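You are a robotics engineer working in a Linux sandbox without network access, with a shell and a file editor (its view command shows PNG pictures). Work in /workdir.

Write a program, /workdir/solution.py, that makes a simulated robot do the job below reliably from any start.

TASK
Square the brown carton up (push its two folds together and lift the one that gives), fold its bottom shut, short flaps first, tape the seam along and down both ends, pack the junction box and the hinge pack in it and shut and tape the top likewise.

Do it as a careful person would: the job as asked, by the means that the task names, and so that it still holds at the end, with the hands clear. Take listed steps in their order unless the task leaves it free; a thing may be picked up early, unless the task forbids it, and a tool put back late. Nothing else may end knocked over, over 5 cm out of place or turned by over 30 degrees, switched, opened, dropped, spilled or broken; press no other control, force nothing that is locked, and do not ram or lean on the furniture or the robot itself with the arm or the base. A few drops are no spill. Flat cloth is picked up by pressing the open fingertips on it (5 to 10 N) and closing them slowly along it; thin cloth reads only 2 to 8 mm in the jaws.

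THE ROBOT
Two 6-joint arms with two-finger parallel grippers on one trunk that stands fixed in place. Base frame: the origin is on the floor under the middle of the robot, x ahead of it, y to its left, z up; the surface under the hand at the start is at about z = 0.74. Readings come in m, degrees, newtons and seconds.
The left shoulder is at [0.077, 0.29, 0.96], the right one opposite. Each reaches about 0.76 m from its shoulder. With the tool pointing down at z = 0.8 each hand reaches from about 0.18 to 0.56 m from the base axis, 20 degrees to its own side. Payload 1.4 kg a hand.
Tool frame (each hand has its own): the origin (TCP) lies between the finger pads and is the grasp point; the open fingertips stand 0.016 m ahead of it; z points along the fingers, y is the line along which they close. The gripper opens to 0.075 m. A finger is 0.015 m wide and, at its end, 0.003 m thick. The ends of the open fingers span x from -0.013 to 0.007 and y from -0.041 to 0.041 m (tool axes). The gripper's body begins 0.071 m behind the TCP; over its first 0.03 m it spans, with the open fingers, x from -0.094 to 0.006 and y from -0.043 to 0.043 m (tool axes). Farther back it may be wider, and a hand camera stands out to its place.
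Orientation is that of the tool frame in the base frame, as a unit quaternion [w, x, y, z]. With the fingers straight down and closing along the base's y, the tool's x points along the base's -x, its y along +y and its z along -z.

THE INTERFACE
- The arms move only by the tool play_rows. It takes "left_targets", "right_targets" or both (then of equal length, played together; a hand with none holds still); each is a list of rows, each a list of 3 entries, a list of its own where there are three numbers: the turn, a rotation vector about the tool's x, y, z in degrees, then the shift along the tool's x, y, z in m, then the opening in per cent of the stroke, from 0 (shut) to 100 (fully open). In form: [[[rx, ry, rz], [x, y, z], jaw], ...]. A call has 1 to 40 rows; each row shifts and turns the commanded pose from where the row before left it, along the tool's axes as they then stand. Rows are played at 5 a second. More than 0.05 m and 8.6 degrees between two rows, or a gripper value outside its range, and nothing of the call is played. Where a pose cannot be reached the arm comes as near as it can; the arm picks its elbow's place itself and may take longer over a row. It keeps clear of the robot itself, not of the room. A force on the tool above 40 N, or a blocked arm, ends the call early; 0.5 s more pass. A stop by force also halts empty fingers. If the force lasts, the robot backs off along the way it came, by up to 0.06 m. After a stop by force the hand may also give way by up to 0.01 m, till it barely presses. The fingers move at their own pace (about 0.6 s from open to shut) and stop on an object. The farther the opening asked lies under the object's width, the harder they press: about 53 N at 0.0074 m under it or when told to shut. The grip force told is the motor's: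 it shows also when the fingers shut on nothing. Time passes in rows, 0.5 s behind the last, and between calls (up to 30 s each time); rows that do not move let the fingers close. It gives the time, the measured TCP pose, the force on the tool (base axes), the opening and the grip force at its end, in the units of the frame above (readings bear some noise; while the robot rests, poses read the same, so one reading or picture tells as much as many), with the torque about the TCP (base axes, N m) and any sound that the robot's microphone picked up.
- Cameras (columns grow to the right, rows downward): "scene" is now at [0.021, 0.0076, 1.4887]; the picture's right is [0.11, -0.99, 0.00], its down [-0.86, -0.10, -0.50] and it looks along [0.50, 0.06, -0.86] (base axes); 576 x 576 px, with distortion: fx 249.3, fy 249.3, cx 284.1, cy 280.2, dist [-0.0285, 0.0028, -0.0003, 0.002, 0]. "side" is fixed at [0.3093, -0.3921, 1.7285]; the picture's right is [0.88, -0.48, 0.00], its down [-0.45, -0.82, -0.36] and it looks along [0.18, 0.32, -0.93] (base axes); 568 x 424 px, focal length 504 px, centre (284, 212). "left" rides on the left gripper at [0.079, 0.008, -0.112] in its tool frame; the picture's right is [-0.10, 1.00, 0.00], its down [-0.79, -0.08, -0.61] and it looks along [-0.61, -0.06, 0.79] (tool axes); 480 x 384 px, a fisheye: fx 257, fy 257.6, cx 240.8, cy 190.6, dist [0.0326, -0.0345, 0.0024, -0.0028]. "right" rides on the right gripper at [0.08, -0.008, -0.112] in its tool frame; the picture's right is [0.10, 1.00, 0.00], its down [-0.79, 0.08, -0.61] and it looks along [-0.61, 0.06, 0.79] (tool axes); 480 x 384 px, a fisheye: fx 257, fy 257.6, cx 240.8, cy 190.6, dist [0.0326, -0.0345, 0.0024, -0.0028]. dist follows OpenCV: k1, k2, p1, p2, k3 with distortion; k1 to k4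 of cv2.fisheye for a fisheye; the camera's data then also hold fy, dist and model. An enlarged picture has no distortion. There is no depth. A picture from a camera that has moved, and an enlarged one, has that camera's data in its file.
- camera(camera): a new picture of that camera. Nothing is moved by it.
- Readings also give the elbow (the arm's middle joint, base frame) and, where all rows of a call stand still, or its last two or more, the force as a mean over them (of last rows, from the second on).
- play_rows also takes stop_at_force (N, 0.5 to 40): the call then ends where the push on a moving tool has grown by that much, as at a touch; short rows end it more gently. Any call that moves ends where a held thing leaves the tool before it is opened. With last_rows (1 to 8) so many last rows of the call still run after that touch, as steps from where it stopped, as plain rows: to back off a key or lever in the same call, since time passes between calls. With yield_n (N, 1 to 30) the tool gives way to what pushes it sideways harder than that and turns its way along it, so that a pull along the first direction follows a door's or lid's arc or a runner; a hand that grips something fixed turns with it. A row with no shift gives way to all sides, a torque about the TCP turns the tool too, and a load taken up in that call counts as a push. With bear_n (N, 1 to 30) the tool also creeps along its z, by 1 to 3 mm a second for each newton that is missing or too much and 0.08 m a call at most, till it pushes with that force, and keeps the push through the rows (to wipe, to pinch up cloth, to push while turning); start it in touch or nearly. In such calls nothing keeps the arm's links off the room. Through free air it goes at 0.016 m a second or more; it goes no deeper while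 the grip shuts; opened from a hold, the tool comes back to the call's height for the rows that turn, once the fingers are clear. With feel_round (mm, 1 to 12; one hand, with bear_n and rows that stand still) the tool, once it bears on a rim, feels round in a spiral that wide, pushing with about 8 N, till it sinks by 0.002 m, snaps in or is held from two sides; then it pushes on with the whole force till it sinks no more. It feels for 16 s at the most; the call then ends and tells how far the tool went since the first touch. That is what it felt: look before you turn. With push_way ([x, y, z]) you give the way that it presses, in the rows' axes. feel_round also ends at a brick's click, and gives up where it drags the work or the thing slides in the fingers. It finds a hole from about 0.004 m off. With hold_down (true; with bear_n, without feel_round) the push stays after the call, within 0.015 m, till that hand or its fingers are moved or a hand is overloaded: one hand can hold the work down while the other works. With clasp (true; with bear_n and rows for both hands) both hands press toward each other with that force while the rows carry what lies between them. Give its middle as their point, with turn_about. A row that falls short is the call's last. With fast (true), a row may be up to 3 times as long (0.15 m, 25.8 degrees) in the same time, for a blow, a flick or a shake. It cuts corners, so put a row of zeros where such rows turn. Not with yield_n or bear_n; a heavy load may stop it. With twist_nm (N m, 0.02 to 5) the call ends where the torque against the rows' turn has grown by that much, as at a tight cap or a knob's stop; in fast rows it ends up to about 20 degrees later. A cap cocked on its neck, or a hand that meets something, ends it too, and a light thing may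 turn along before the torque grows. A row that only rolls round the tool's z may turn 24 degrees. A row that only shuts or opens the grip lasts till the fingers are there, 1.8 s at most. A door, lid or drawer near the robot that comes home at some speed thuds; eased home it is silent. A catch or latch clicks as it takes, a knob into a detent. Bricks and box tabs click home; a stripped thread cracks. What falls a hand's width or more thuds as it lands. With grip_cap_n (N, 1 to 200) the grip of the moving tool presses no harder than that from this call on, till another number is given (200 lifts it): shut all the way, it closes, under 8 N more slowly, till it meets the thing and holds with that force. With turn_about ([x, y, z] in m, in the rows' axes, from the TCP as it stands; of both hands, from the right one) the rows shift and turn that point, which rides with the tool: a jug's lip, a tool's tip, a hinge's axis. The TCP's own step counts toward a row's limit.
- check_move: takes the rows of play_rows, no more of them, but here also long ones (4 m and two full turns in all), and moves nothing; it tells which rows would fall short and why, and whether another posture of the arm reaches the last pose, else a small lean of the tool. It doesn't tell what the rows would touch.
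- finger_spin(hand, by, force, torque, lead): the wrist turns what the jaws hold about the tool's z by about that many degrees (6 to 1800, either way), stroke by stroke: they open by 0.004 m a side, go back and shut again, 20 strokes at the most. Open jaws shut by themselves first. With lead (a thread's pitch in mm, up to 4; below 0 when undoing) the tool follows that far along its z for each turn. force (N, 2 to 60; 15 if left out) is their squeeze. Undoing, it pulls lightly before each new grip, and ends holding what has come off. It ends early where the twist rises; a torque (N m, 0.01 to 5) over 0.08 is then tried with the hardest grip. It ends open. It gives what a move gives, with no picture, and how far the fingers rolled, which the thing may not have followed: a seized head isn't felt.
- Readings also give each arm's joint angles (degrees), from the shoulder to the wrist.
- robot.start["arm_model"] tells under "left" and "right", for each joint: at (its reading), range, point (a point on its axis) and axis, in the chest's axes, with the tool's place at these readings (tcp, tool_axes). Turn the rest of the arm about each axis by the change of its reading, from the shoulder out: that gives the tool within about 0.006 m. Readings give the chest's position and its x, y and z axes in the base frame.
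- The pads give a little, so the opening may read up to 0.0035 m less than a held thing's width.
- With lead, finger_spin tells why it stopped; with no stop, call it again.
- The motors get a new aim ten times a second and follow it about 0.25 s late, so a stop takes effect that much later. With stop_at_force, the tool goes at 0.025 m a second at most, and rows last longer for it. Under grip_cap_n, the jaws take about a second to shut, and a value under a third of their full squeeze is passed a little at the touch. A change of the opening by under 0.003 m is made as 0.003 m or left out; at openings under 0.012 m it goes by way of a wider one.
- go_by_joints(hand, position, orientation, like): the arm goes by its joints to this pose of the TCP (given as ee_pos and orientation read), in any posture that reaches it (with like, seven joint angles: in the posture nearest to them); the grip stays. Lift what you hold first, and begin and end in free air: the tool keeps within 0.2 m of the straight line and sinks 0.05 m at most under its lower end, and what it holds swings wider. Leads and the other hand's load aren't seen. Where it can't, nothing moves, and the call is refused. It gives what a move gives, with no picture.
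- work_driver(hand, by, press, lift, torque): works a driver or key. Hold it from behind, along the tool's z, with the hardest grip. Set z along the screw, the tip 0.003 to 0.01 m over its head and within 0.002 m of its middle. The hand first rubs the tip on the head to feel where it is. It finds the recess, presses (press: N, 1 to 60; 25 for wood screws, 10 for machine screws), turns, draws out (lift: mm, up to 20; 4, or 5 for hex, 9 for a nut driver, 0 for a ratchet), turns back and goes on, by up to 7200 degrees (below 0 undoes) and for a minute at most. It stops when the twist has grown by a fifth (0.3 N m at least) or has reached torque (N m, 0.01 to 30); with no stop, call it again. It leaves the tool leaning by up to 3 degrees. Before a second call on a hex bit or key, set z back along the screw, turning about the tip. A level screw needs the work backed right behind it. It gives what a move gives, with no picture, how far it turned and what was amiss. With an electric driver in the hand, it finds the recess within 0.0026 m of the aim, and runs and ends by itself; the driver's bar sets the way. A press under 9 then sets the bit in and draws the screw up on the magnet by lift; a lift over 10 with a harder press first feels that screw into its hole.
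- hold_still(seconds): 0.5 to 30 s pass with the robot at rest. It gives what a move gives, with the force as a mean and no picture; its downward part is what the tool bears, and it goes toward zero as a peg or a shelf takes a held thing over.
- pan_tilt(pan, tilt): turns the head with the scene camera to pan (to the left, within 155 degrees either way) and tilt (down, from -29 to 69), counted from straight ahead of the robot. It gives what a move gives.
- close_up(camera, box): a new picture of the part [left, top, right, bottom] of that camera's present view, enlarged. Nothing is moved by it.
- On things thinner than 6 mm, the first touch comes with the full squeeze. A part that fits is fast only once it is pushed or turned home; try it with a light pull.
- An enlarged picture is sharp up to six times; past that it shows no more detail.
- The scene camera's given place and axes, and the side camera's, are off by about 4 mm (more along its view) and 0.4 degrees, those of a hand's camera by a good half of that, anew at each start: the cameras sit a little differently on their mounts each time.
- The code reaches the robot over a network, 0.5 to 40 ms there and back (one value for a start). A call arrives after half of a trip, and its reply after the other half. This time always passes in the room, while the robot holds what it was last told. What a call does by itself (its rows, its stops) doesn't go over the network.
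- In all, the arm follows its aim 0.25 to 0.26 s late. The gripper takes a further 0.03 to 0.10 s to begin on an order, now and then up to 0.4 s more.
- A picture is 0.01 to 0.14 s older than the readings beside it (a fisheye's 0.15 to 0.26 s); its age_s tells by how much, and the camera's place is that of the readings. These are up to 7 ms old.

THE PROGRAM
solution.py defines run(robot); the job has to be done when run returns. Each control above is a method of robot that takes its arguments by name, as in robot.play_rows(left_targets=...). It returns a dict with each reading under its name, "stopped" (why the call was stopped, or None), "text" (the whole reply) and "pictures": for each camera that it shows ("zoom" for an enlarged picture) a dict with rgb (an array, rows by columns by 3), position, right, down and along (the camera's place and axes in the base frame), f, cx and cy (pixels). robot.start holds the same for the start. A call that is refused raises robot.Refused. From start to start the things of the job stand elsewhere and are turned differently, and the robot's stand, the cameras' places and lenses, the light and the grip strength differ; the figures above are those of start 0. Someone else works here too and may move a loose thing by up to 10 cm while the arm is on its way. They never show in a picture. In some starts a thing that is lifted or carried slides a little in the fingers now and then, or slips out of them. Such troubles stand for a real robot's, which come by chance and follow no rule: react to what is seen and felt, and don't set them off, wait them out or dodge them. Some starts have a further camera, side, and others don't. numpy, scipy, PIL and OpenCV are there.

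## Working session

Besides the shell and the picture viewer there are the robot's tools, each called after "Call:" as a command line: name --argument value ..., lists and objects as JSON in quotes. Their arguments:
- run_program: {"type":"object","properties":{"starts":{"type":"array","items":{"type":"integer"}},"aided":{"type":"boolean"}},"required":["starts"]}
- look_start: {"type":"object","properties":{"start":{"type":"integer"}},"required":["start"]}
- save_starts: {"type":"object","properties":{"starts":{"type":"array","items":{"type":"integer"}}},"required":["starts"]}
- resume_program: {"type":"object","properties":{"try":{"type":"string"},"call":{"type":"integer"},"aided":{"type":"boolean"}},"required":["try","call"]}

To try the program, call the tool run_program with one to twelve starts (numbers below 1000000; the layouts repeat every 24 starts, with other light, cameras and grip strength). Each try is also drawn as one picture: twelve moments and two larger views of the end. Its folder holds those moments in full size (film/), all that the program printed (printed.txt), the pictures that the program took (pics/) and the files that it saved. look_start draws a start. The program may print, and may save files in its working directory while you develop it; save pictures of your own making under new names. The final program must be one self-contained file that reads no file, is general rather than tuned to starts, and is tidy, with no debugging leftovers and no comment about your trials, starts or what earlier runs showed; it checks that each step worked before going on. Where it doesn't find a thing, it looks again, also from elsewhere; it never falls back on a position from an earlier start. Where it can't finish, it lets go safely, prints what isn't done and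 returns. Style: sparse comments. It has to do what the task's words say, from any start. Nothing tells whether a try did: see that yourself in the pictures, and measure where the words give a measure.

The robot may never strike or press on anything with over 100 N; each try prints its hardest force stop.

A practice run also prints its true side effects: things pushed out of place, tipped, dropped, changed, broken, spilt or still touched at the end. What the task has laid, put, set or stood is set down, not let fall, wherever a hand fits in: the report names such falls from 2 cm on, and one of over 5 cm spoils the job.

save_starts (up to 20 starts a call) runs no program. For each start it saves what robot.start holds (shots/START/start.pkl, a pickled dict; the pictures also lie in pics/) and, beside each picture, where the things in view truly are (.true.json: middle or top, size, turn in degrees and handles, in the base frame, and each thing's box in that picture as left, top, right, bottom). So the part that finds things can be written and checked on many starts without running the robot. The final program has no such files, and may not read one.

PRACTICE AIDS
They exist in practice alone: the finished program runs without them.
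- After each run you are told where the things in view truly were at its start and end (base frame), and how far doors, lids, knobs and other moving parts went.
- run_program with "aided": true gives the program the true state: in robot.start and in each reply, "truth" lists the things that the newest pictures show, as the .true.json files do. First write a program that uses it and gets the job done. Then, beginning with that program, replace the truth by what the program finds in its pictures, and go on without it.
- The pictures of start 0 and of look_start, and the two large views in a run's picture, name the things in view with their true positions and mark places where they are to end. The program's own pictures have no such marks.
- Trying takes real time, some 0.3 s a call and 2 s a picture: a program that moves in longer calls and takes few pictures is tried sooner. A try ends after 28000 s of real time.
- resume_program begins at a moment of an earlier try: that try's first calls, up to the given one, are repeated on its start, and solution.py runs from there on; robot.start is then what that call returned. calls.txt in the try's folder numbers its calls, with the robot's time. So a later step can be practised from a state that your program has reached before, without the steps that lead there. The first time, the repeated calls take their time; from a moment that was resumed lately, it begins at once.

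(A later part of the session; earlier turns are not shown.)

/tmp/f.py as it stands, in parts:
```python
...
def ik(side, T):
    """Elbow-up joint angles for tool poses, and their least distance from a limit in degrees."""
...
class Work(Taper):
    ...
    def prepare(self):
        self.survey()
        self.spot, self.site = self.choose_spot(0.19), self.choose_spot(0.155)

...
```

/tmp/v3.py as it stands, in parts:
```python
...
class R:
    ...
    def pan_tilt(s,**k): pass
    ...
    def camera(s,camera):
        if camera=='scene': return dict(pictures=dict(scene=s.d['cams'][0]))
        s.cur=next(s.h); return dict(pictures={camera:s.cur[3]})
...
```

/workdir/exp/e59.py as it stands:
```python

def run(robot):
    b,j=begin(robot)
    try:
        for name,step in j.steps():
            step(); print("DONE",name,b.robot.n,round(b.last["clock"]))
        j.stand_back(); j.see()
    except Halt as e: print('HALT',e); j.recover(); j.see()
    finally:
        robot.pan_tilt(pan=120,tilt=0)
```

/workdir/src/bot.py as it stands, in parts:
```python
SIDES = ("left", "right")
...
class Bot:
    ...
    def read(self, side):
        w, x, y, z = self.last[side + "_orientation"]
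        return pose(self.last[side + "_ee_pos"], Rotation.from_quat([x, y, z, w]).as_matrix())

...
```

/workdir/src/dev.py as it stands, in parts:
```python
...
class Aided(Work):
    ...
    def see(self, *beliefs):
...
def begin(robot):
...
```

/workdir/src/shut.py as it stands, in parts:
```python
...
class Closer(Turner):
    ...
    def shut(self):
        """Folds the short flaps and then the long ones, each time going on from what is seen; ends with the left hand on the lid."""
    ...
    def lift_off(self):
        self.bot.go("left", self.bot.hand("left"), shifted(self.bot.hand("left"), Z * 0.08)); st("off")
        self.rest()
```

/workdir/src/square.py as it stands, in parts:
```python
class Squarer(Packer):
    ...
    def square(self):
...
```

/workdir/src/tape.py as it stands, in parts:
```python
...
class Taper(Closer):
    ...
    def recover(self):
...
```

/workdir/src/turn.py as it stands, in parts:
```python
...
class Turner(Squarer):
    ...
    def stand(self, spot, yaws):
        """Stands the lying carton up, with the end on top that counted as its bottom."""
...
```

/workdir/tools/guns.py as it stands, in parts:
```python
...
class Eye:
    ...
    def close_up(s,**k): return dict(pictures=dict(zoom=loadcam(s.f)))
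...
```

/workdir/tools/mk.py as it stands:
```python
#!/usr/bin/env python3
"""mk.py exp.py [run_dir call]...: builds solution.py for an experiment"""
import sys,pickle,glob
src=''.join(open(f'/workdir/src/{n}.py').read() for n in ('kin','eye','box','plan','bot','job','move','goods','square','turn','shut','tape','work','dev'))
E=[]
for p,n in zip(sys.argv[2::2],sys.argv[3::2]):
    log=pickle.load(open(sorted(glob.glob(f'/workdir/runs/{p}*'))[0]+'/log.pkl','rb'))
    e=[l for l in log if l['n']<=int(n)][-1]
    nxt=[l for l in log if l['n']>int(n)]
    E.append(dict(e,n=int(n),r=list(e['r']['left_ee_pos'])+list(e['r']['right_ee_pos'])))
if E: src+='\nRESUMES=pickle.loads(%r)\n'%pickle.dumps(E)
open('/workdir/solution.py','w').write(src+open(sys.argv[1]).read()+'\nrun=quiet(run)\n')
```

View /workdir/v/a.png

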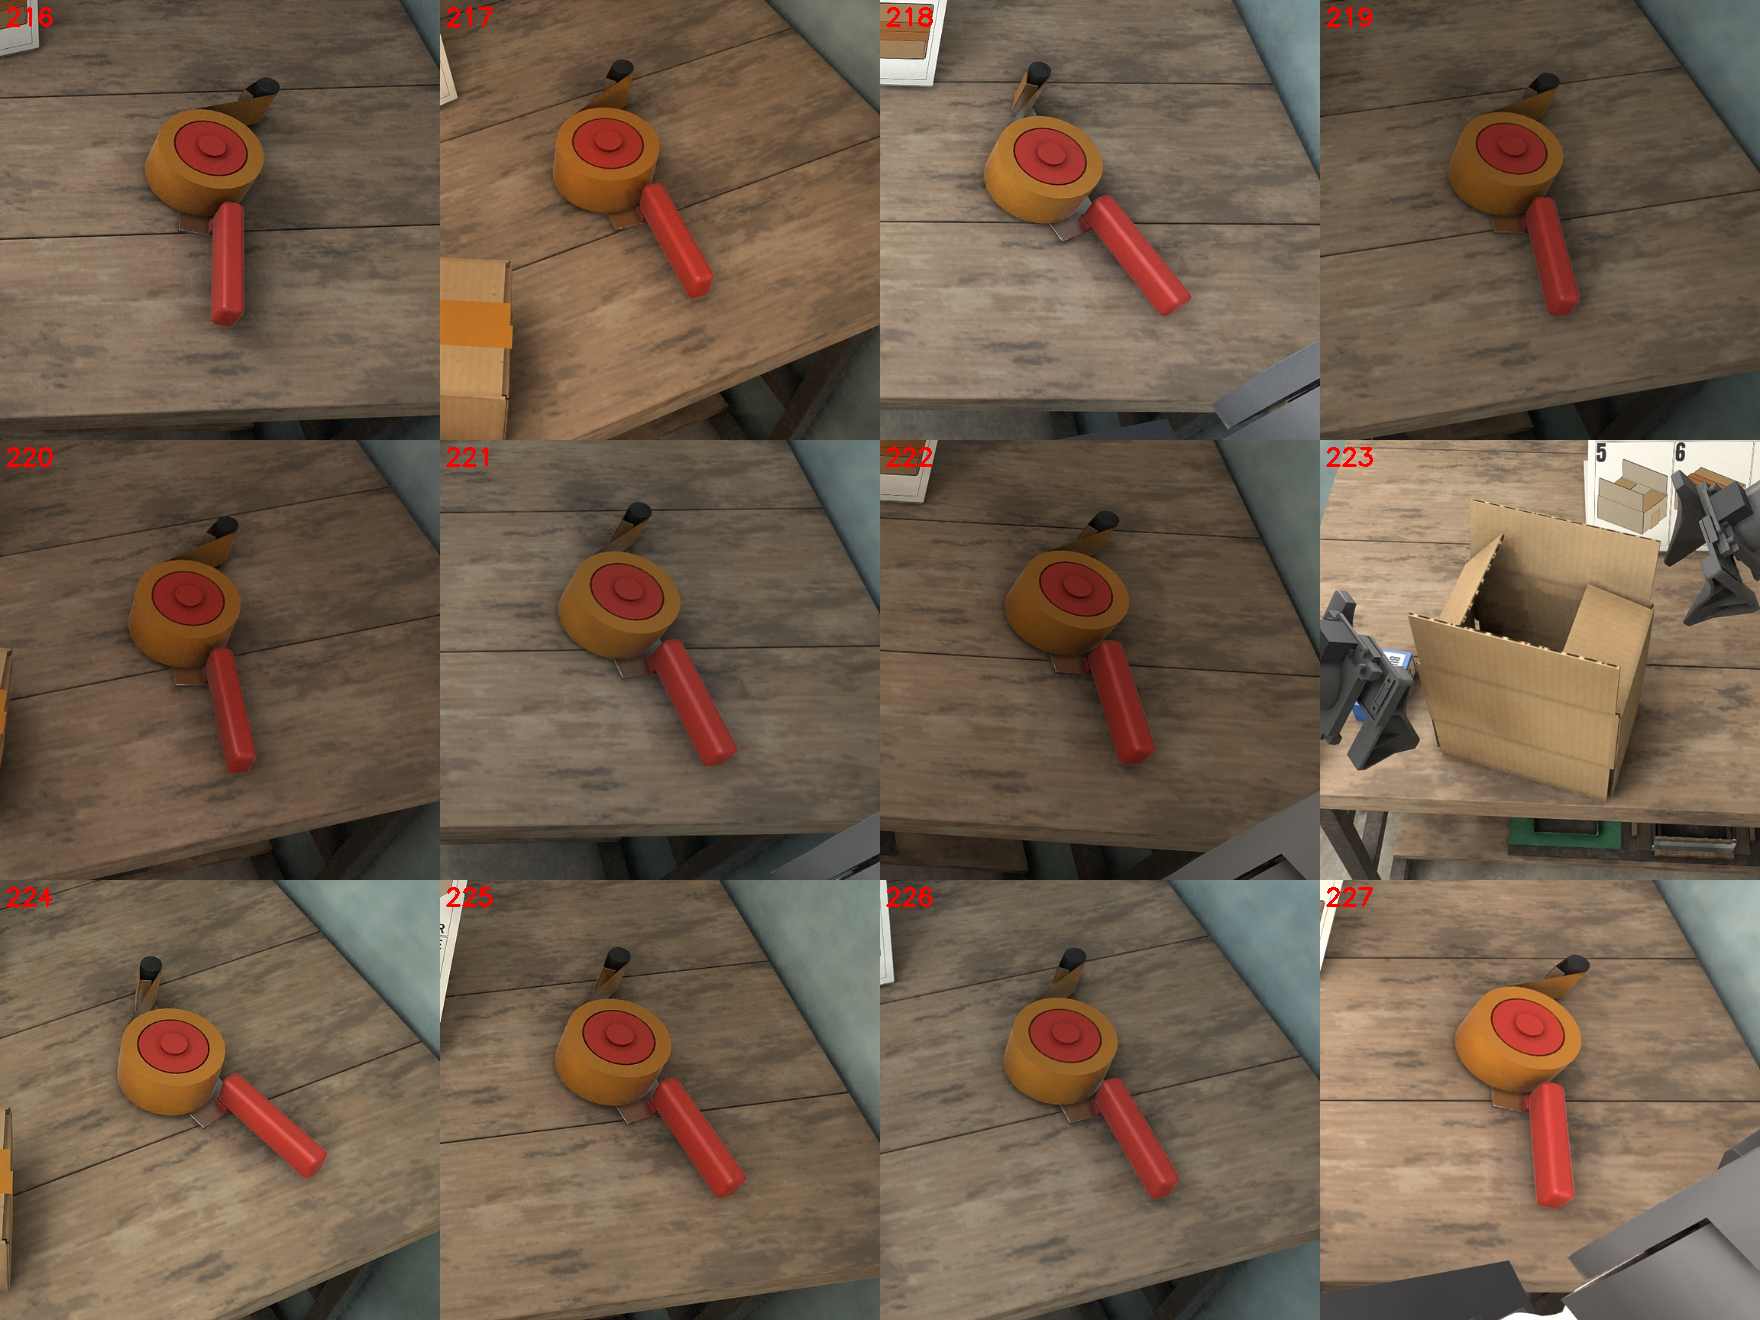

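View /workdir/runs/158_start223/film.png

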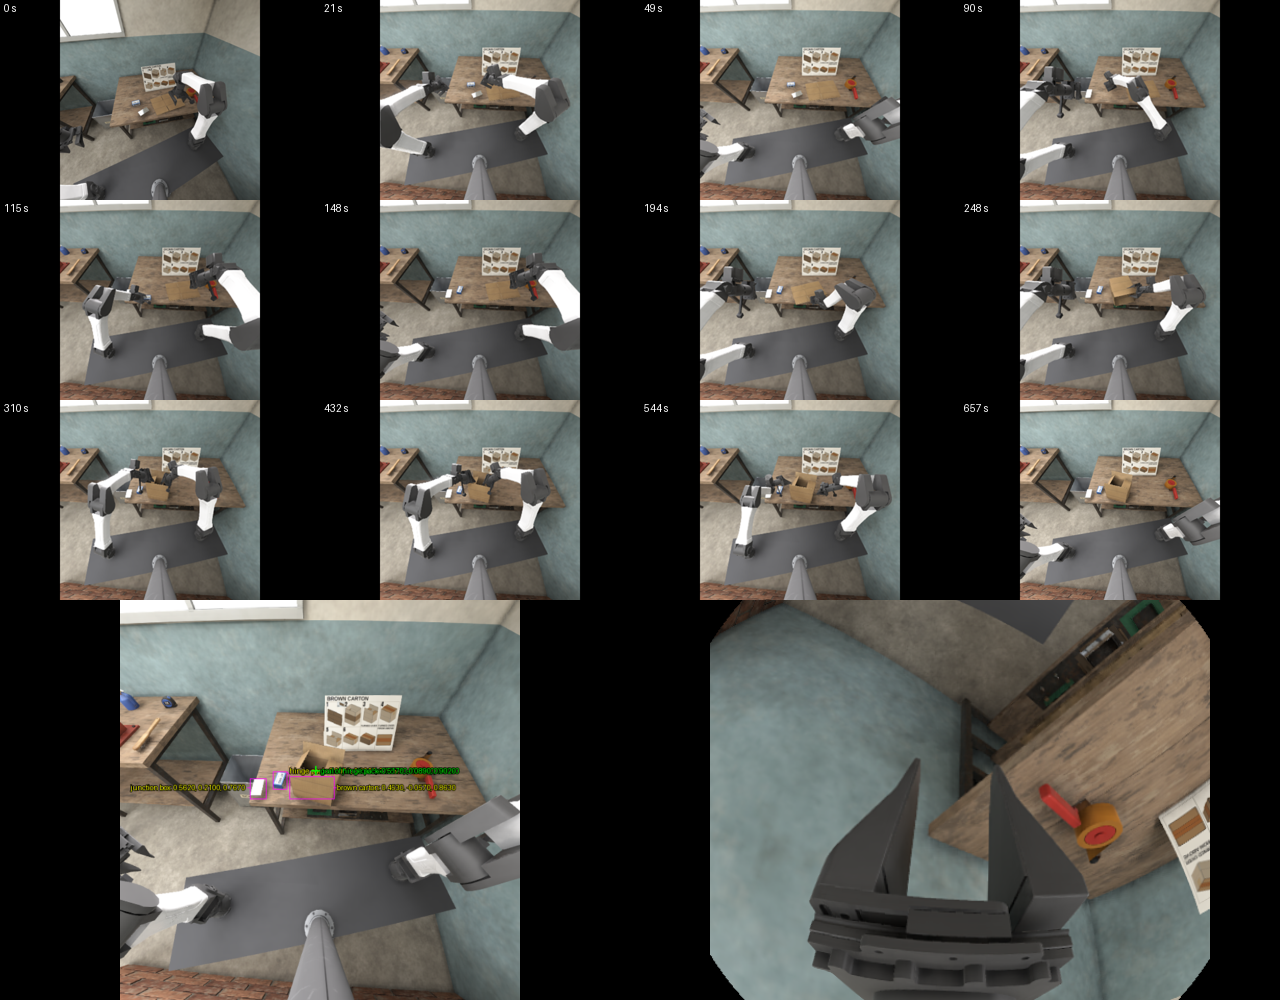

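```bash
cd /workdir && cat tools/ends.py; cat src/shut.py
```

```text
import sys, glob, re, cv2, numpy as np, os
ims=[]
for d in sorted(glob.glob(f'/workdir/runs/{sys.argv[1]}_start*')):
    z=sorted(glob.glob(d+'/pics/*zoom*.png')+glob.glob(d+'/pics/*zoom*.jpg'),key=lambda f:int(re.match(r'\d+',os.path.basename(f)).group()))
    im=cv2.resize(cv2.imread(z[-1]),(440,440)); cv2.putText(im,d.split('start')[1],(5,25),0,0.8,(0,0,255),2); ims.append(im)
    print(d, open(d+'/printed.txt').read().strip()[:200])
while len(ims)%4: ims.append(ims[0]*0)
cv2.imwrite('/workdir/v/a.png',np.vstack([np.hstack(ims[i:i+4]) for i in range(0,len(ims),4)]))


ENDS = dict(left=7, right=5)
ROLLED = 63


def rim(K, angle, i):
    """The middle of the crease of the standing carton's upper flap i; x points inward and z up."""
    W = K @ boards(angle, ())[i % 4][0]
    return pose(at(W, Y * CREASES[i % 2]), rot(Z, heading(W[:3, 2])))


def astride(flip, lean, tilt):
    """The tool in the axes of a rim, closing across it."""
    return rot(Y, -lean) @ down(flip * 90, tilt)


class Closer(Turner):
    """Shuts the upper end of the standing carton."""

    holding = None

    def fold(self, K, angle, flaps, top=100):
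        """Folds both short flaps in, each with the pad of an open finger."""
        bot, start = self.bot, min(flaps[5], flaps[7])

        def hand(s, tilt, a, gap=0.002, force=0.0):
            E = rim(K, angle, ENDS[s])
            R = E[:3, :3] @ astride(SIGN[s], np.interp(a, (0, 60), (25, 35)), tilt)
            point = vec(0.006 * np.clip(tilt / 20, 0, 1), SIGN[s] * 0.019, 0.016)
            T = tip(at(E, rot(Y, a) @ (-gap, -SIGN[s] * 0.022, 0.051)), R, point)
            return pressing(s, T, E[:3, :3] @ rot(Y, max(a - 10, 0)) @ X * force, point) if force else T, point

        def felt(s):
            x, _, z = at(inv(rim(K, angle, ENDS[s])) @ bot.hand(s), hand(s, tilts[s], 0)[1])
            return vec(z - 0.002, x)

        options = np.arange(0, 45, 4)
        tilts = {s: options[np.argmax(np.min([ease(s, np.array([hand(s, tilt, a)[0] for tilt in options]),
                                                   self.around(K, angle, bent(flaps, {5: a, 7: a}), but=i), 0.038)
                                              for a in np.linspace(start, top, 4)], 0))] for s, i in ENDS.items()}; print("fold", tilts)
        ready = {s: hand(s, tilts[s], flaps[i], 0.013)[0] for s, i in ENDS.items()}
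        self.travel(self.around(K, angle, flaps), dict.fromkeys(SIDES, 85), **{s: shifted(T, Z * 0.05) for s, T in ready.items()})
        bot.play(**{s: bot.line(s, T, speed=0.06) for s, T in ready.items()})
        bot.play(**{s: bot.line(s, hand(s, tilts[s], start, force=1)[0], speed=0.03) for s in SIDES}, jaws=dict.fromkeys(SIDES, 51)); st("touch", *SIDES)
        now, force = start, 2.5
        for _ in range(14):
            aim = min(now + 14, top)
            bot.play(**{s: [blend(bot.cmd[s], hand(s, tilts[s], aim, force=force)[0], t) for t in (0.5, 1)] for s in SIDES})
            now = heading(felt("left") + felt("right")); st(f"fold {now:.0f} {force:.1f}", *SIDES)
            force = np.clip(force + np.clip((aim - now - 3) / 5, -1, 2), 1, 8)
            if now > top - 6:
                break
        self.robot.hold_still(seconds=3)
        bot.play(**{s: [hand(s, tilts[s], top - 25 * t, force=force * max(0, 0.6 - t))[0] for t in np.linspace(0.2, 1, 5)] for s in SIDES})
        bot.play(**{s: bot.line(s, shifted(bot.cmd[s], Z * 0.075), speed=0.07) for s in SIDES}); st("released", *SIDES)

    def nip(self, K, angle, flaps):
        """Squeezes the right short flap toward its wall so that it stays down."""
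        bot, E = self.bot, rim(K, angle, 5)
        options = [(lean, tilt, aside) for lean in (10, 15, 20) for tilt in range(-16, 33, 4) for aside in (0, 0.012, 0.024, 0.036)]
        hand = lambda lean, tilt, aside, inside, h, wide: tip(at(E, (inside, aside, h)), E[:3, :3] @ astride(-1, lean, tilt), vec(0, wide / 2, 0.016))
        way = (0.036, 0.055, 0.056), (0.036, -0.042, 0.056), (0.028, -0.042, 0.029)
        solids = self.around(K, angle, bent(flaps, {5: 180, 7: 95}))
        score = np.min([ease("right", np.array([hand(*o, *w) for o in options]), solids, w[2] + 0.012) for w in way], 0); print("nip", score.max().round(2), options[score.argmax()])
        over, deep, shut = (hand(*options[score.argmax()], *w) for w in way)
        self.travel(self.around(K, angle, flaps), dict(right=75), right=over)
        bot.go("right", pressing("right", deep, -Z * 2), speed=0.04, rest=1); st("deep", *SIDES)
        if bot.force("right")[2] > 12:
            raise Stopped("the hand does not get astride the wall")
        bot.settle(right=deep)
        bot.go("right", shifted(bot.cmd["right"], (shut - deep)[:3, 3]), jaw=39, rest=25, grip_cap_n=200); st("nipped", *SIDES)
        bot.go("right", deep, over, jaw=75, speed=0.05); st("free", *SIDES)

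    def pinch(self, K, angle, flaps, i):
        """Pinches a long flap at its right corner; gives the hand's way between two angles of the flap."""
        bot, E, flip = self.bot, rim(K, angle, i), i - 5
        hand = lambda lead, tilt, a: E @ pose(rot(Y, a) @ (0, -0.086 * flip, 0.057), astride(flip, -max(a, lead), tilt))
        options = [(lead, tilt) for lead in (-12, 0, 12, 24) for tilt in range(0, 100, 5)]
        score = np.min([ease("right", np.array([hand(*o, a) for o in options]) @ pose(-Z * back), self.around(K, angle, bent(flaps, {i: a}), but=i), wide)
                        for a, back, wide in ((flaps[i], 0.05, 0.04), (flaps[i], 0, 0.04), (30, 0.05, 0.02), (45, 0, 0), (ROLLED, 0, 0))], 0)
        score = np.minimum(score, 1) - [abs(lead) / 150 + abs(tilt - 65) / 500 for lead, tilt in options]; print("roll", score.max().round(2), options[score.argmax()])
        way = lambda a: hand(*options[score.argmax()], a)
        self.travel(self.around(K, angle, flaps), dict(right=53), right=way(flaps[i]) @ pose(-Z * 0.05))
        bot.go("right", way(flaps[i]), speed=0.06)
        bot.grip("right", 0, grip_cap_n=45); st("pinch", *SIDES)
        return lambda a, b, push: [pressing("right", way(a + t * (b - a)), -Z * np.interp(t, (0, 1), push), ORIGIN)
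                                   for t in np.linspace(0, 1, 2 + int(abs(b - a) / 5))]

    def lid_hold(self, K, h, aside=0.0, u=-0.068):
        lean = np.interp(np.linalg.norm(K[:2, 3] - BASE["left"][:2]), (0.52, 0.56), (50, 60))
        return tip(at(K, (u, HEIGHT + h, aside)), down(heading(K[:3, 0]) + 22, lean), vec(0.006, 0, 0.016))

    def straddle(self, K, angle, flaps):
        aside = FLAP / 2 * (np.sin(np.radians(flaps[4])) - np.sin(np.radians(flaps[6])))
        self.travel(self.around(K, angle, flaps), dict(left=100), left=self.lid_hold(K, 0.08, aside)); st("over", "left")
        self.bot.go("left", self.lid_hold(K, 0.045, aside), self.lid_hold(K, 0.035), speed=0.04); st("astride", "left")

    def press(self, K):
        """Presses both long flaps flat with the left hand and keeps it there."""
        self.bot.go("left", pressing("left", self.lid_hold(K, 0.015), -Z * 6), speed=0.04, jaw=75); st("on", "left")
        self.bot.go("left", pressing("left", self.lid_hold(K, 0), -Z * 16), speed=0.05, jaw=55, rest=1); st("on", "left")

    def shut(self):
        """Folds the short flaps and then the long ones, each time going on from what is seen; ends with the left hand on the lid."""
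        for _ in tries(14, "the flaps do not stay shut"):
            self.see_flaps()
            if self.pressed():
                return
            leaning = self.bot.force("left")[2] > 10 and not self.holding
            if not (leaning or self.holding):
                self.turn_to(self.site, -107, 1.6)
            K, angle, flaps = self.carton
            (far, right, near, left), after = flaps[4:], {}
            with self.guarded():
                if leaning:
                    self.lift_off()
                    after = {4: min(far, 50), 6: min(near, 50)}
                elif max(far, near) < 22 and min(left, right) < 45:
                    self.fold(K, angle, flaps)
                    after = {5: 55, 7: 55}
                elif far < 22:
                    self.hold_down(-0.025)
                    (self.nip if right < 80 else self.roll_far)(K, angle, flaps)
                    after = {5: 90, 7: 102} if right < 80 else {4: 32}
                else:
                    if near < 22:
                        self.hold_down(0.005)
                    (self.roll_near if near < 42 else self.straddle)(K, angle, flaps)
                    self.press(self.carton[0])
                    after = dict.fromkeys(range(4, 8), 90)
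            self.carton = *self.carton[:2], bent(flaps, after)

    def recover(self):
        self.holding = None
        super().recover()

    def hold_down(self, aside):
        """Holds the left short flap down with the left fingertips, so far beyond its middle."""
        bot, (K, angle, flaps) = self.bot, self.carton
        F = rim(K, angle, 7)
        if not self.holding:
            stations = [(at(F, (0.034, v, h)), self.around(K, angle, bent(flaps, {4: far, 5: 90, 6: near}), but=7))
                        for v, h, far, near in ((-0.025, 0.004, 40, 0), (-0.025, 0.004, 64, 0), (0.005, 0.004, 31, 40), (0.005, 0.07, 31, 40))]
            self.holding = attitude("left", stations, like=down(heading(F[:3, 0]) + 22, 50))[0], None; print("hold", self.holding[0][:, 2].round(1), self.holding[0][:, 0].round(1))
        L, before = self.holding
        hold = lambda v, h: touch(at(F, (0.034, v, h)), Z, L)
        if before == aside:
            return
        if before is None:
            self.travel(self.around(K, angle, flaps), dict(left=0), left=hold(aside, 0.07))
        else:
            bot.go("left", hold(before, 0.016), speed=0.04)
        over = hold(aside, 0.016 + 0.034 / np.tan(np.radians(np.clip(flaps[7], 45, 90))))
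        bot.go("left", over, speed=0.05, rest=1)
        fix = (over - bot.hand("left"))[:3, 3] * (1, 1, 0)
        bot.go("left", shifted(hold(aside, 0), fix), pressing("left", shifted(hold(aside, -0.005), fix), -Z * 3), speed=0.04); st("held", "left")
        self.holding = L, aside

    def let_go(self):
        self.bot.grip("right", 25)
        self.bot.go("right", self.bot.cmd["right"] @ pose(-Z * 0.055)); st("free", *SIDES)

    def roll_far(self, K, angle, flaps):
        way = self.pinch(K, angle, flaps, 4)
        self.bot.play(right=way(flaps[4], ROLLED, (0, 2.5)), rest=20); st("rolled", *SIDES)
        self.bot.play(right=way(ROLLED, 32, (2.5, 0)))
        self.let_go()

    def roll_near(self, K, angle, flaps):
        """Rolls the near flap in and keeps it there till the left hand has caught both long flaps."""
        bot, way = self.bot, self.pinch(K, angle, flaps, 6)
        bot.play(right=way(flaps[6], 42, (0, 3.5))); st("rolled", *SIDES)
        if self.holding:
            bot.go("left", shifted(bot.hand("left") @ pose(-Z * 0.035), Z * 0.055), speed=0.06); st("out", *SIDES)
            self.holding = None
        bot.play(right=way(42, ROLLED, (3.5, 4))); st("rolled", *SIDES)
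        self.straddle(*self.see((K, angle, bent(flaps, {6: ROLLED}))))
        bot.play(right=way(ROLLED, 45, (4, 0))); st("back", *SIDES)
        self.let_go()

    def pressed(self):
        """Whether the left hand rests on the flat lid."""
        K, _, flaps = self.carton
        u, h, aside = at(inv(K) @ self.bot.hand("left"), TIP)
        return min(flaps[4], flaps[6]) > 75 and abs(h - HEIGHT) < 0.012 and abs(aside) < 0.017 and abs(u) < 0.095

    def lift_off(self):
        self.bot.go("left", self.bot.hand("left"), shifted(self.bot.hand("left"), Z * 0.08)); st("off")
        self.rest()
```

```bash
cd /workdir && python3 - <<'E'
import cv2,numpy as np
ims=[]
for n in (185,200,215,230,246,249,255,269,283,296,318,334):
    im=cv2.resize(cv2.imread(f'runs/158_start223/pics/{n}_zoom.png'),(360,360)); cv2.putText(im,str(n),(5,25),0,0.8,(0,0,255),2); ims.append(im)
cv2.imwrite('v/b.png',np.vstack([np.hstack(ims[i:i+4]) for i in range(0,12,4)]))
E
sed -i 's/z\[-1\]/z[-2]/; s/440,440/400,400/; s/    print(d, open.*/    t=open(d+"\/printed.txt").read().strip()[:200]; t and print(d,t)/' tools/ends.py; python3 tools/ends.py 158; python3 tools/mk.py exp/e59.py
```

```text
/workdir/runs/158_start223 Stopped because the flaps do not stay shut. Not done: shut and tape the bottom, turn the carton over, pack the goods, shut and tape the top.
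```

View /workdir/v/a.png

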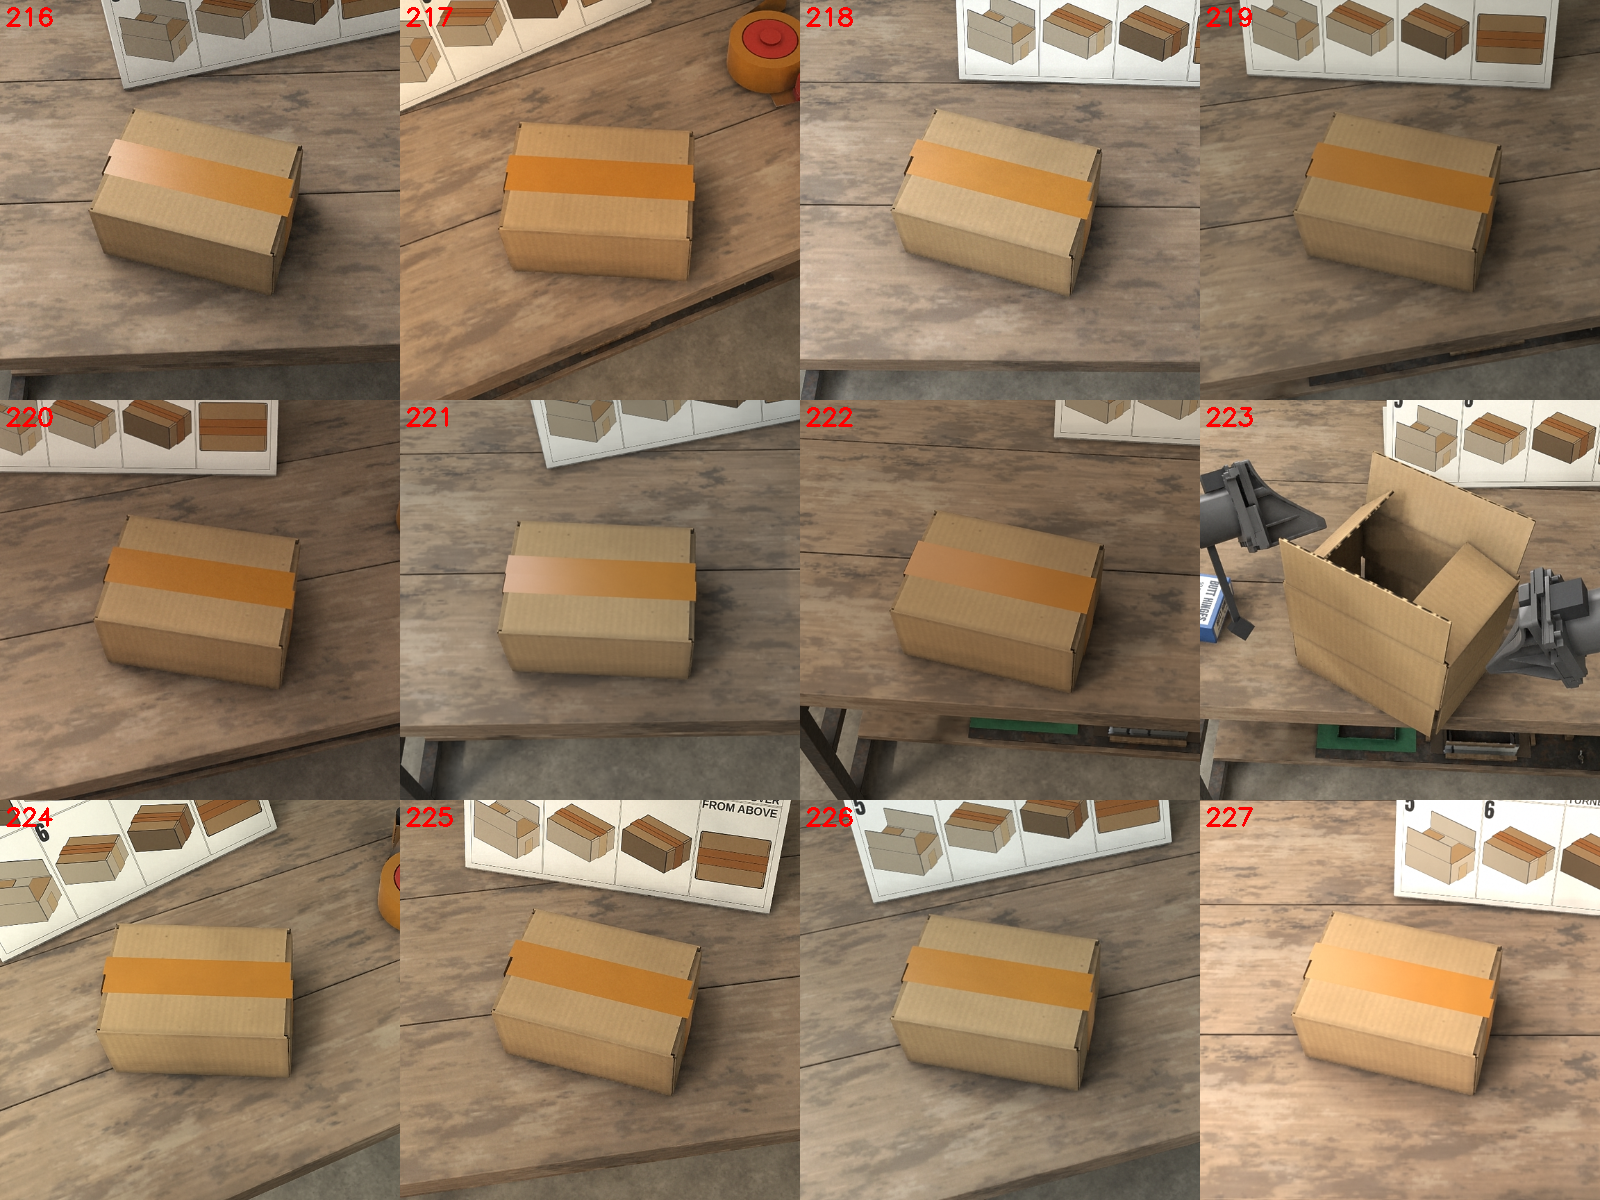

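View /workdir/v/b.png

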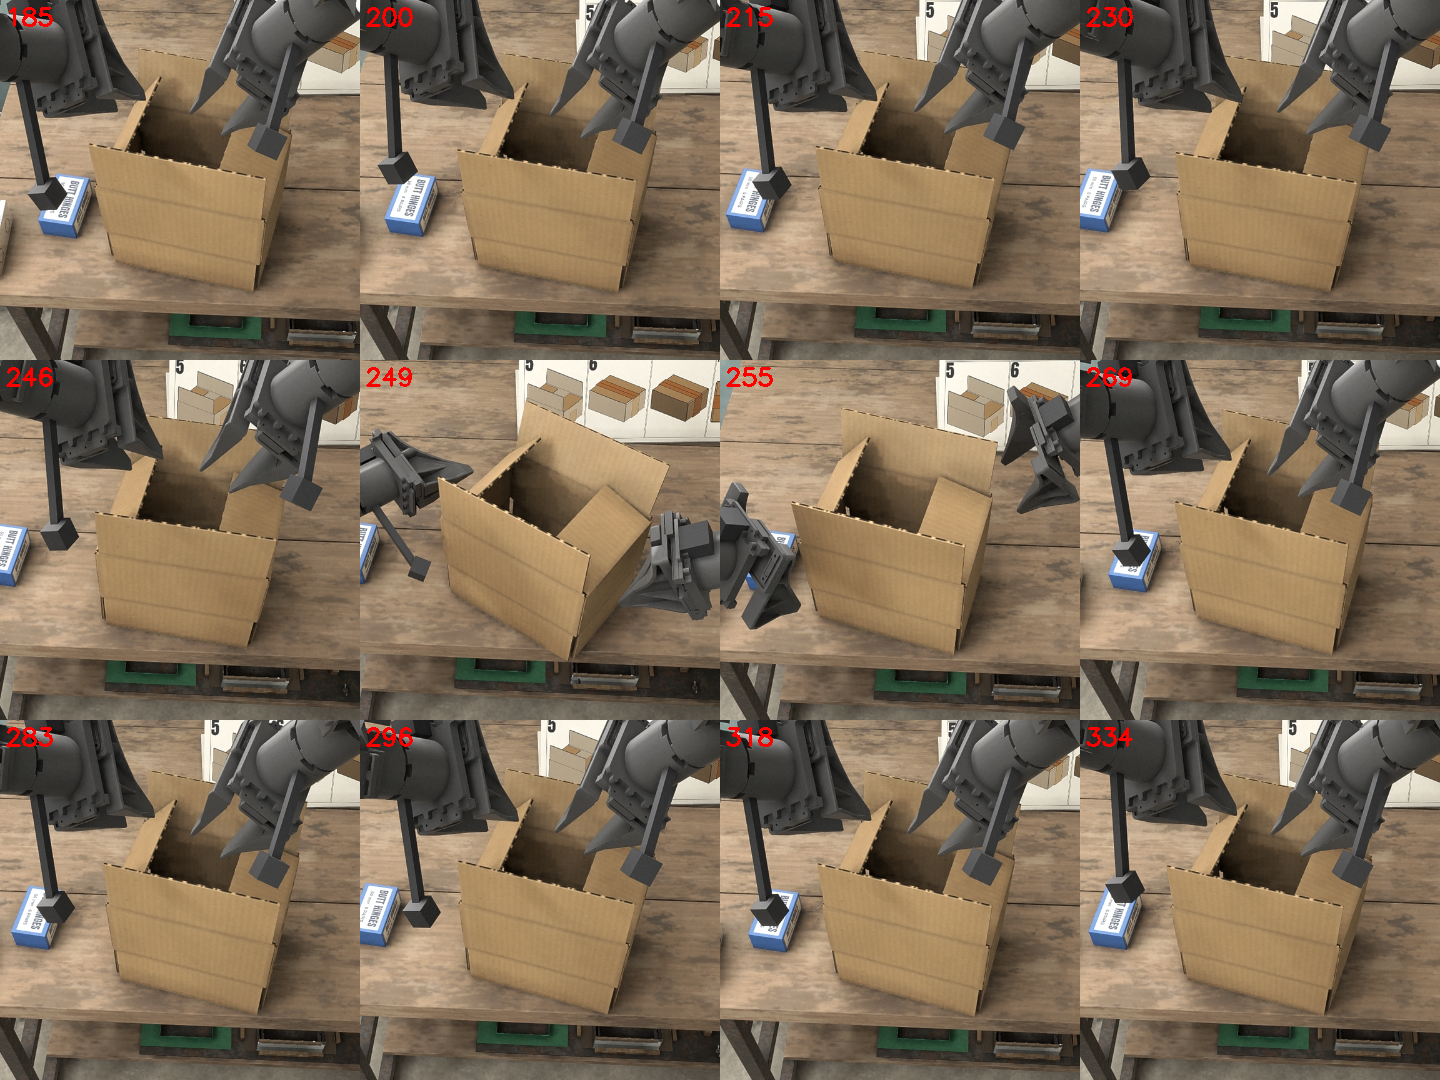

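```bash
cd /workdir && cat > exp/e78.py <<'E'
CAP=260
def run(robot):
    b,j=begin(robot)
    try:
        j.prepare(); j.square(); j.stand(j.site + X * 0.01, (-106, -98)); print("STOOD", b.robot.n); j.shut(); print("SHUT", b.robot.n); j.lift_off()
    except Halt as e: print('HALT',e); j.recover(); j.see()
    finally:
        robot.pan_tilt(pan=120,tilt=0)
E
python3 tools/mk.py exp/e78.py; grep -n "^def st" -A16 src/dev.py | cut -c1-260; grep -n "^def begin" -A28 src/dev.py | cut -c1-200
```

```text
185:def begin(robot):
186-    if "RESUMES" in globals():
187-        globals()["RESUME"] = min(RESUMES, key=lambda e: np.linalg.norm(np.r_[robot.start["left_ee_pos"], robot.start["right_ee_pos"]] - e["r"]))
188-    b = Dev(robot)
189-    j = Aided(b)
190-    b.job = j
191-    if "RESUME" in globals():
192-        vars(j).update(RESUME["job"])
193-    def st(tag, *sides):
194-        if not b.truth: return print(f"[{b.robot.n}] {tag}", *[f"{b.opening(h) * 1000:.1f}" for h in sides])
195-        K, th, f = cartontruth(b)
196-        I = lambda v: ",".join(str(int(round(x))) for x in np.ravel(v))
197-        now = np.r_[K[:3, 3] * 1000, Rotation.from_matrix(K[:3, :3]).as_euler('ZYX', True), th]
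198-        s = f"{b.robot.n} {tag}"
199-        if abs(now - getattr(b, "k0", 999)).max() > 2.5: s += f" K{I(now[:3])} ypr{I(now[3:6])} a{I(th)}"; b.k0 = now
200-        if abs(f - getattr(b, "f0", 999)).max() > 2.5: s += " f" + I(f); b.f0 = f
201-        for h in sides:
202-            s += f" {h[0].upper()}{I(at(inv(K) @ b.hand(h), TIP) * 1000)} F{I(b.force(h))} o{b.opening(h) * 1000:.0f}"
203-        print(s)
204-    def snap(size=0.45, cam="side", P=None):
205-        b.zoom(cam if cam != "side" or "side" in robot.start["pictures"] else "scene", cartontruth(b)[0][:3, 3] if P is None else P, size)
206-    def gh(j):
207-        if not b.truth: return
208-        cams = [j.look(at(b.hand("right") @ j.H, GUN_MIDDLE), 0.45), j.glance("right")]
209-        D = inv(b.hand("right") @ j.H) @ guntruth(b)
210-        pickle.dump(dict(cams=[{k: v for k, v in c.items() if k not in ("shade", *TINTS)} for c in cams], woods=[j.wood, j.eyes["right"][1]], hand=b.hand("right"), H=j.H, G=guntruth(b), K=j.carton
211-        print("inhand", ((at(D, ROLLER) - ROLLER) * 1000).round(), np.degrees(logm(D[:3, :3])).round())
212-    def gt(name, s=None, pad=None):
213-        if name not in b.truth: return
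```

Call:
run_program --starts '[223]' --aided true

```text
start 223: the program ran to its end; ended at 401 s after 204 calls; force stops 0; side effects: none; picture: runs/159_start223/film.png
truly, at the start (base frame, m): junction box middle [0.502, -0.074, 0.767], turned 105.0 degrees; brown carton inside top [0.494, -0.283, 0.82], turned -92.0 degrees; hinge pack middle [0.654, -0.031, 0.763], turned 84.0 degrees; brown carton back bottom flap middle [0.447, -0.422, 0.757], turned to 0.0 degrees (shut 90.0, open 0.0); brown carton front bottom flap middle [0.452, -0.282, 0.748], turned to 0.0 degrees (shut 90.0, open 0.0); brown carton left bottom flap middle [0.457, -0.252, 0.754], turned to 0.0 degrees (shut 90.0, open 0.0); brown carton back wall middle [0.528, -0.425, 0.757], turned to 178.0 degrees (shut 90.0, open 0.0); brown carton left wall middle [0.535, -0.255, 0.754], turned to 2.0 degrees (shut 90.0, open 0.0); brown carton back top flap middle [0.609, -0.428, 0.757], turned to 0.0 degrees (shut 90.0, open 0.0); brown carton front top flap middle [0.615, -0.288, 0.748], turned to 0.0 degrees (shut 90.0, open 0.0); brown carton left top flap middle [0.612, -0.258, 0.754], turned to 0.0 degrees (shut 90.0, open 0.0); red tape gun middle [0.501, -0.681, 0.775], turned -18.0 degrees
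truly, at the end (base frame, m): brown carton middle [0.465, -0.089, 0.863], turned -98.0 degrees; junction box middle [0.624, 0.187, 0.767], turned 167.0 degrees; brown carton inside top [0.536, -0.1, 0.902], turned -98.0 degrees; hinge pack middle [0.563, 0.109, 0.763], turned 160.0 degrees; brown carton right bottom flap middle [0.527, -0.167, 0.906], turned to 87.9 degrees (shut 90.0, open 0.0); brown carton right wall middle [0.521, -0.202, 0.863], turned to 88.4 degrees (shut 90.0, open 0.0); brown carton front bottom flap middle [0.492, -0.093, 0.932], turned to 49.0 degrees (shut 90.0, open 0.0); brown carton right top flap middle [0.521, -0.202, 0.785], turned to 1.0 degrees (shut 90.0, open 0.0); brown carton back bottom flap middle [0.579, -0.11, 0.931], turned to 50.3 degrees (shut 90.0, open 0.0); brown carton left wall middle [0.551, -0.001, 0.863], turned to 88.4 degrees (shut 90.0, open 0.0); brown carton left bottom flap middle [0.545, -0.036, 0.906], turned to 87.9 degrees (shut 90.0, open 0.0); brown carton front top flap middle [0.466, -0.089, 0.781], turned to 0.8 degrees (shut 90.0, open 0.0); brown carton back wall middle [0.607, -0.114, 0.863], turned to 91.6 degrees (shut 90.0, open 0.0); brown carton left top flap middle [0.551, 0.0, 0.785], turned to -1.1 degrees (shut 90.0, open 0.0); brown carton back top flap middle [0.606, -0.114, 0.781], turned to 0.6 degrees (shut 90.0, open 0.0)
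truly, parts that move: brown carton back bottom flap turns from 90 (shut) to 0 (open) degrees: 0 at the start, -36 to 90.3 on the way, 50.3 at the end; brown carton front bottom flap turns from 90 (shut) to 0 (open) degrees: 0 at the start, -1.7 to 90.3 on the way, 49 at the end; brown carton left bottom flap turns from 90 (shut) to 0 (open) degrees: 0 at the start, 0 to 96.9 on the way, 87.9 at the end; brown carton back wall turns from 90 (shut) to 0 (open) degrees: 178 at the start, 45 to 178 on the way, 91.6 at the end; brown carton left wall turns from 90 (shut) to 0 (open) degrees: 2 at the start, 2 to 135 on the way, 88.4 at the end; brown carton back top flap turns from 90 (shut) to 0 (open) degrees: 0 at the start, -1 to 2.8 on the way, 0.6 at the end; brown carton front top flap turns from 90 (shut) to 0 (open) degrees: 0 at the start, 0 to 5.9 on the way, 0.8 at the end; brown carton left top flap turns from 90 (shut) to 0 (open) degrees: 0 at the start, -1.3 to 0 on the way, -1.1 at the end
```

```bash
cd /workdir && grep "^spot" runs/159_start223/out.txt; sed -n '/^STOOD/,/held/p' runs/159_start223/out.txt | cut -c1-170 | head -50; echo; for d in runs/157_*; do grep -B2 -A1 released $d/out.txt | cut -c1-150 | head -4; done
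```

```text
spot [ 0.535  -0.08    0.7419] [ 0.535  -0.08    0.7419]
STOOD 147
[148] see [ 0.537 -0.09 ] -99 err [ 9 0 -4] [0 0 0] a 92/91 f [0 0 0 0]/[-13 1 1 0]
flaps [-15.   0.   0.   0.]
[149] see [ 0.536 -0.089] -98 err [ 8 0 -4] [0 0 1] a 92/91 f [-15 0 0 0]/[-13 1 1 0]
flaps [-15.   0.   0.   0.]
fold {'left': np.int64(28), 'right': np.int64(12)}
152 touch L-85,-102,-11 F-4,4,-2 o46 R81,-97,-9 F-6,-2,-2 o38
153 fold 11 2.5 f1,11,-13,10,1,1,2,-1 L-81,-98,-11 F2,2,3 o38 R73,-96,-9 F1,-3,3 o39
154 fold 16 2.5 f1,16,-13,14,0,1,3,-1 L-77,-95,-10 F2,4,6 o38 R70,-92,-9 F1,-4,4 o39
155 fold 23 3.7 f1,22,-13,21,0,1,3,-1 L-72,-93,-10 F2,4,5 o38 R65,-91,-9 F-1,-5,5 o39
156 fold 38 4.4 f1,35,-13,39,0,1,3,-1 L-61,-87,-11 F3,4,4 o38 R56,-87,-9 F0,-4,4 o39
157 fold 54 3.7 f1,50,-13,56,0,1,3,-1 L-53,-79,-11 F4,1,4 o37 R48,-79,-9 F0,-3,5 o39
158 fold 67 2.8 f1,64,-13,70,0,1,3,-1 L-49,-69,-10 F0,1,5 o37 R43,-71,-9 F0,-3,4 o38
159 fold 79 2.3 f1,79,-13,80,0,1,3,-1 L-47,-62,-10 F1,2,4 o37 R39,-60,-9 F1,-2,5 o38
160 fold 92 2.0 f1,96,-13,91,0,1,3,-1 L-46,-54,-10 F0,1,6 o37 R38,-48,-9 F-1,-2,5 o38
161 fold 97 1.7 f1,102,-13,95,0,1,3,-1 L-46,-51,-10 F-2,2,5 o37 R38,-43,-8 F0,-1,5 o38
164 released f1,58,-13,55,1,1,2,-1 L-47,-143,-9 F-5,2,-1 o37 R37,-139,-7 F-6,-1,-2 o38
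[165] see [ 0.536 -0.091] -99 err [ 8 0 -4] [0 0 0] a 92/92 f [-15 55 0 55]/[-13 58 1 55]
flaps [-15.  57.   0.  51.]
hold [ 0.2 -1.  -0.2] [-0.7 -0.1 -0.7]
168 held f1,58,-13,91,1,1,1,-1 L-69,-42,-17 F0,0,5 o0

154 fold 93 1.9 f0,96,-9,94,1,1,0,-1 L-43,-53,-18 F1,2,5 o37 R37,-53,-12 F0,-1,5 o39
155 fold 98 1.6 f0,100,-9,102,1,1,0,-1 L-43,-48,-17 F-1,2,4 o37 R37,-49,-12 F-1,-2,6 o39
158 released f0,57,-9,58,1,1,0,-1 L-38,-145,-17 F-5,2,-2 o37 R40,-143,-12 F0,0,-3 o39
[159] see [ 0.479 -0.041] -106 err [3 0 0] [0 0 0] a 93/92 f [-9 55 0 55]/[-9 57 0 58]
149 fold 87 3.0 f1,81,-12,86,0,1,1,0 L-31,-62,-27 F0,0,5 o37 R33,-66,-22 F1,0,5 o39
150 fold 98 2.6 f1,93,-12,98,0,1,1,0 L-34,-52,-26 F-1,-1,5 o37 R34,-55,-21 F0,1,5 o39
153 released f1,53,-12,55,1,1,0,0 L-34,-151,-23 F-5,3,-2 o37 R40,-148,-24 F-1,1,-2 o40
[154] see [ 0.479 -0.054] -107 err [-10 0 5] [0 0 0] a 92/92 f [-6 55 -3 55]/[-12 53 1 55]
126 fold 87 3.3 f1,84,-14,91,1,1,0,0 L-42,-53,-12 F1,2,5 o38 R35,-56,-10 F1,0,6 o38
127 fold 99 2.7 f1,95,-14,105,1,1,0,0 L-43,-43,-11 F-1,1,6 o38 R36,-46,-9 F0,0,5 o38
130 released f1,54,-14,60,1,1,1,0 L-38,-142,-6 F-6,2,-2 o38 R41,-137,-11 F-1,0,-2 o39
[131] see [ 0.476 -0.045] -107 err [ 8 -3 -4] [0 0 0] a 92/92 f [-12 55 0 55]/[-14 54 1 60]
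```

```bash
cd /workdir && grep hold_still runs/158_start223/calls.txt | head -4; cat > exp/e79.py <<'E'
def run(robot):
    b,j=begin(robot)
    cams=[robot.close_up(camera=c,box=box) for c,box in (("scene",[200,200,380,380]),)]
    b.robot.camera(camera="scene"); b.robot.camera(camera="side")
    b.k0=999; b.f0=999; st("now",*SIDES)
    for s in SIDES: print(s, b.last[s+"_joint angles"], ik(s,b.read(s))[1].round(), b.read(s)[:3,3], b.read(s)[:3,2].round(2))
E
python3 tools/mk.py exp/e79.py
```

```text
150 289.9 s hold_still
164 310.1 s hold_still
178 329.0 s hold_still
192 348.0 s hold_still
```

Call:
resume_program --try "158_start223" --call 150 --aided true

```text
start 223: the program ran to its end; ended at 290 s after 3 calls; force stops 0; side effects: carton left bottom is still touched; carton right bottom is still touched; carton front bottom is still touched; picture: runs/160_start223/film.png
truly, at the start (base frame, m): junction box middle [0.502, -0.074, 0.767], turned 105.0 degrees; brown carton inside top [0.494, -0.283, 0.82], turned -92.0 degrees; hinge pack middle [0.654, -0.031, 0.763], turned 84.0 degrees; brown carton back bottom flap middle [0.447, -0.422, 0.757], turned to 0.0 degrees (shut 90.0, open 0.0); brown carton front bottom flap middle [0.452, -0.282, 0.748], turned to 0.0 degrees (shut 90.0, open 0.0); brown carton left bottom flap middle [0.457, -0.252, 0.754], turned to 0.0 degrees (shut 90.0, open 0.0); brown carton back wall middle [0.528, -0.425, 0.757], turned to 178.0 degrees (shut 90.0, open 0.0); brown carton left wall middle [0.535, -0.255, 0.754], turned to 2.0 degrees (shut 90.0, open 0.0); brown carton back top flap middle [0.609, -0.428, 0.757], turned to 0.0 degrees (shut 90.0, open 0.0); brown carton front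 top flap middle [0.615, -0.288, 0.748], turned to 0.0 degrees (shut 90.0, open 0.0); brown carton left top flap middle [0.612, -0.258, 0.754], turned to 0.0 degrees (shut 90.0, open 0.0); red tape gun middle [0.501, -0.681, 0.775], turned -18.0 degrees
truly, at the end (base frame, m): brown carton middle [0.473, -0.038, 0.863], turned -114.0 degrees; junction box middle [0.562, 0.21, 0.767], turned 170.0 degrees; brown carton inside top [0.539, -0.067, 0.902], turned -114.0 degrees; hinge pack middle [0.602, 0.096, 0.763], turned 160.0 degrees; brown carton left bottom flap middle [0.567, -0.003, 0.921], turned to 62.1 degrees (shut 90.0, open 0.0); brown carton right bottom flap middle [0.511, -0.132, 0.887], turned to 118.9 degrees (shut 90.0, open 0.0); brown carton right wall middle [0.498, -0.16, 0.863], turned to 90.0 degrees (shut 90.0, open 0.0); brown carton front bottom flap middle [0.477, -0.04, 0.944], turned to 6.2 degrees (shut 90.0, open 0.0); brown carton left wall middle [0.58, 0.026, 0.863], turned to 90.0 degrees (shut 90.0, open 0.0); brown carton back wall middle [0.605, -0.096, 0.863], turned to 90.0 degrees (shut 90.0, open 0.0); brown carton back bottom flap middle [0.615, -0.1, 0.942], turned to -17.2 degrees (shut 90.0, open 0.0); brown carton right top flap middle [0.498, -0.16, 0.785], turned to 0.9 degrees (shut 90.0, open 0.0); brown carton front top flap middle [0.473, -0.038, 0.781], turned to -1.2 degrees (shut 90.0, open 0.0); brown carton left top flap middle [0.58, 0.027, 0.785], turned to -0.9 degrees (shut 90.0, open 0.0); brown carton back top flap middle [0.604, -0.095, 0.781], turned to 2.1 degrees (shut 90.0, open 0.0)
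truly, parts that move: brown carton back bottom flap turns from 90 (shut) to 0 (open) degrees: 0 at the start, -36.9 to 0 on the way, -17.2 at the end; brown carton front bottom flap turns from 90 (shut) to 0 (open) degrees: 0 at the start, -0.1 to 6.2 on the way, 6.2 at the end; brown carton left bottom flap turns from 90 (shut) to 0 (open) degrees: 0 at the start, 0 to 62.1 on the way, 62.1 at the end; brown carton back wall turns from 90 (shut) to 0 (open) degrees: 178 at the start, 45 to 178 on the way, 90 at the end; brown carton left wall turns from 90 (shut) to 0 (open) degrees: 2 at the start, 2 to 135 on the way, 90 at the end; brown carton back top flap turns from 90 (shut) to 0 (open) degrees: 0 at the start, -1.3 to 2.1 on the way, 2.1 at the end; brown carton front top flap turns from 90 (shut) to 0 (open) degrees: 0 at the start, -1.2 to 9.7 on the way, -1.2 at the end; brown carton left top flap turns from 90 (shut) to 0 (open) degrees: 0 at the start, -1.5 to 0 on the way, -0.9 at the end
```

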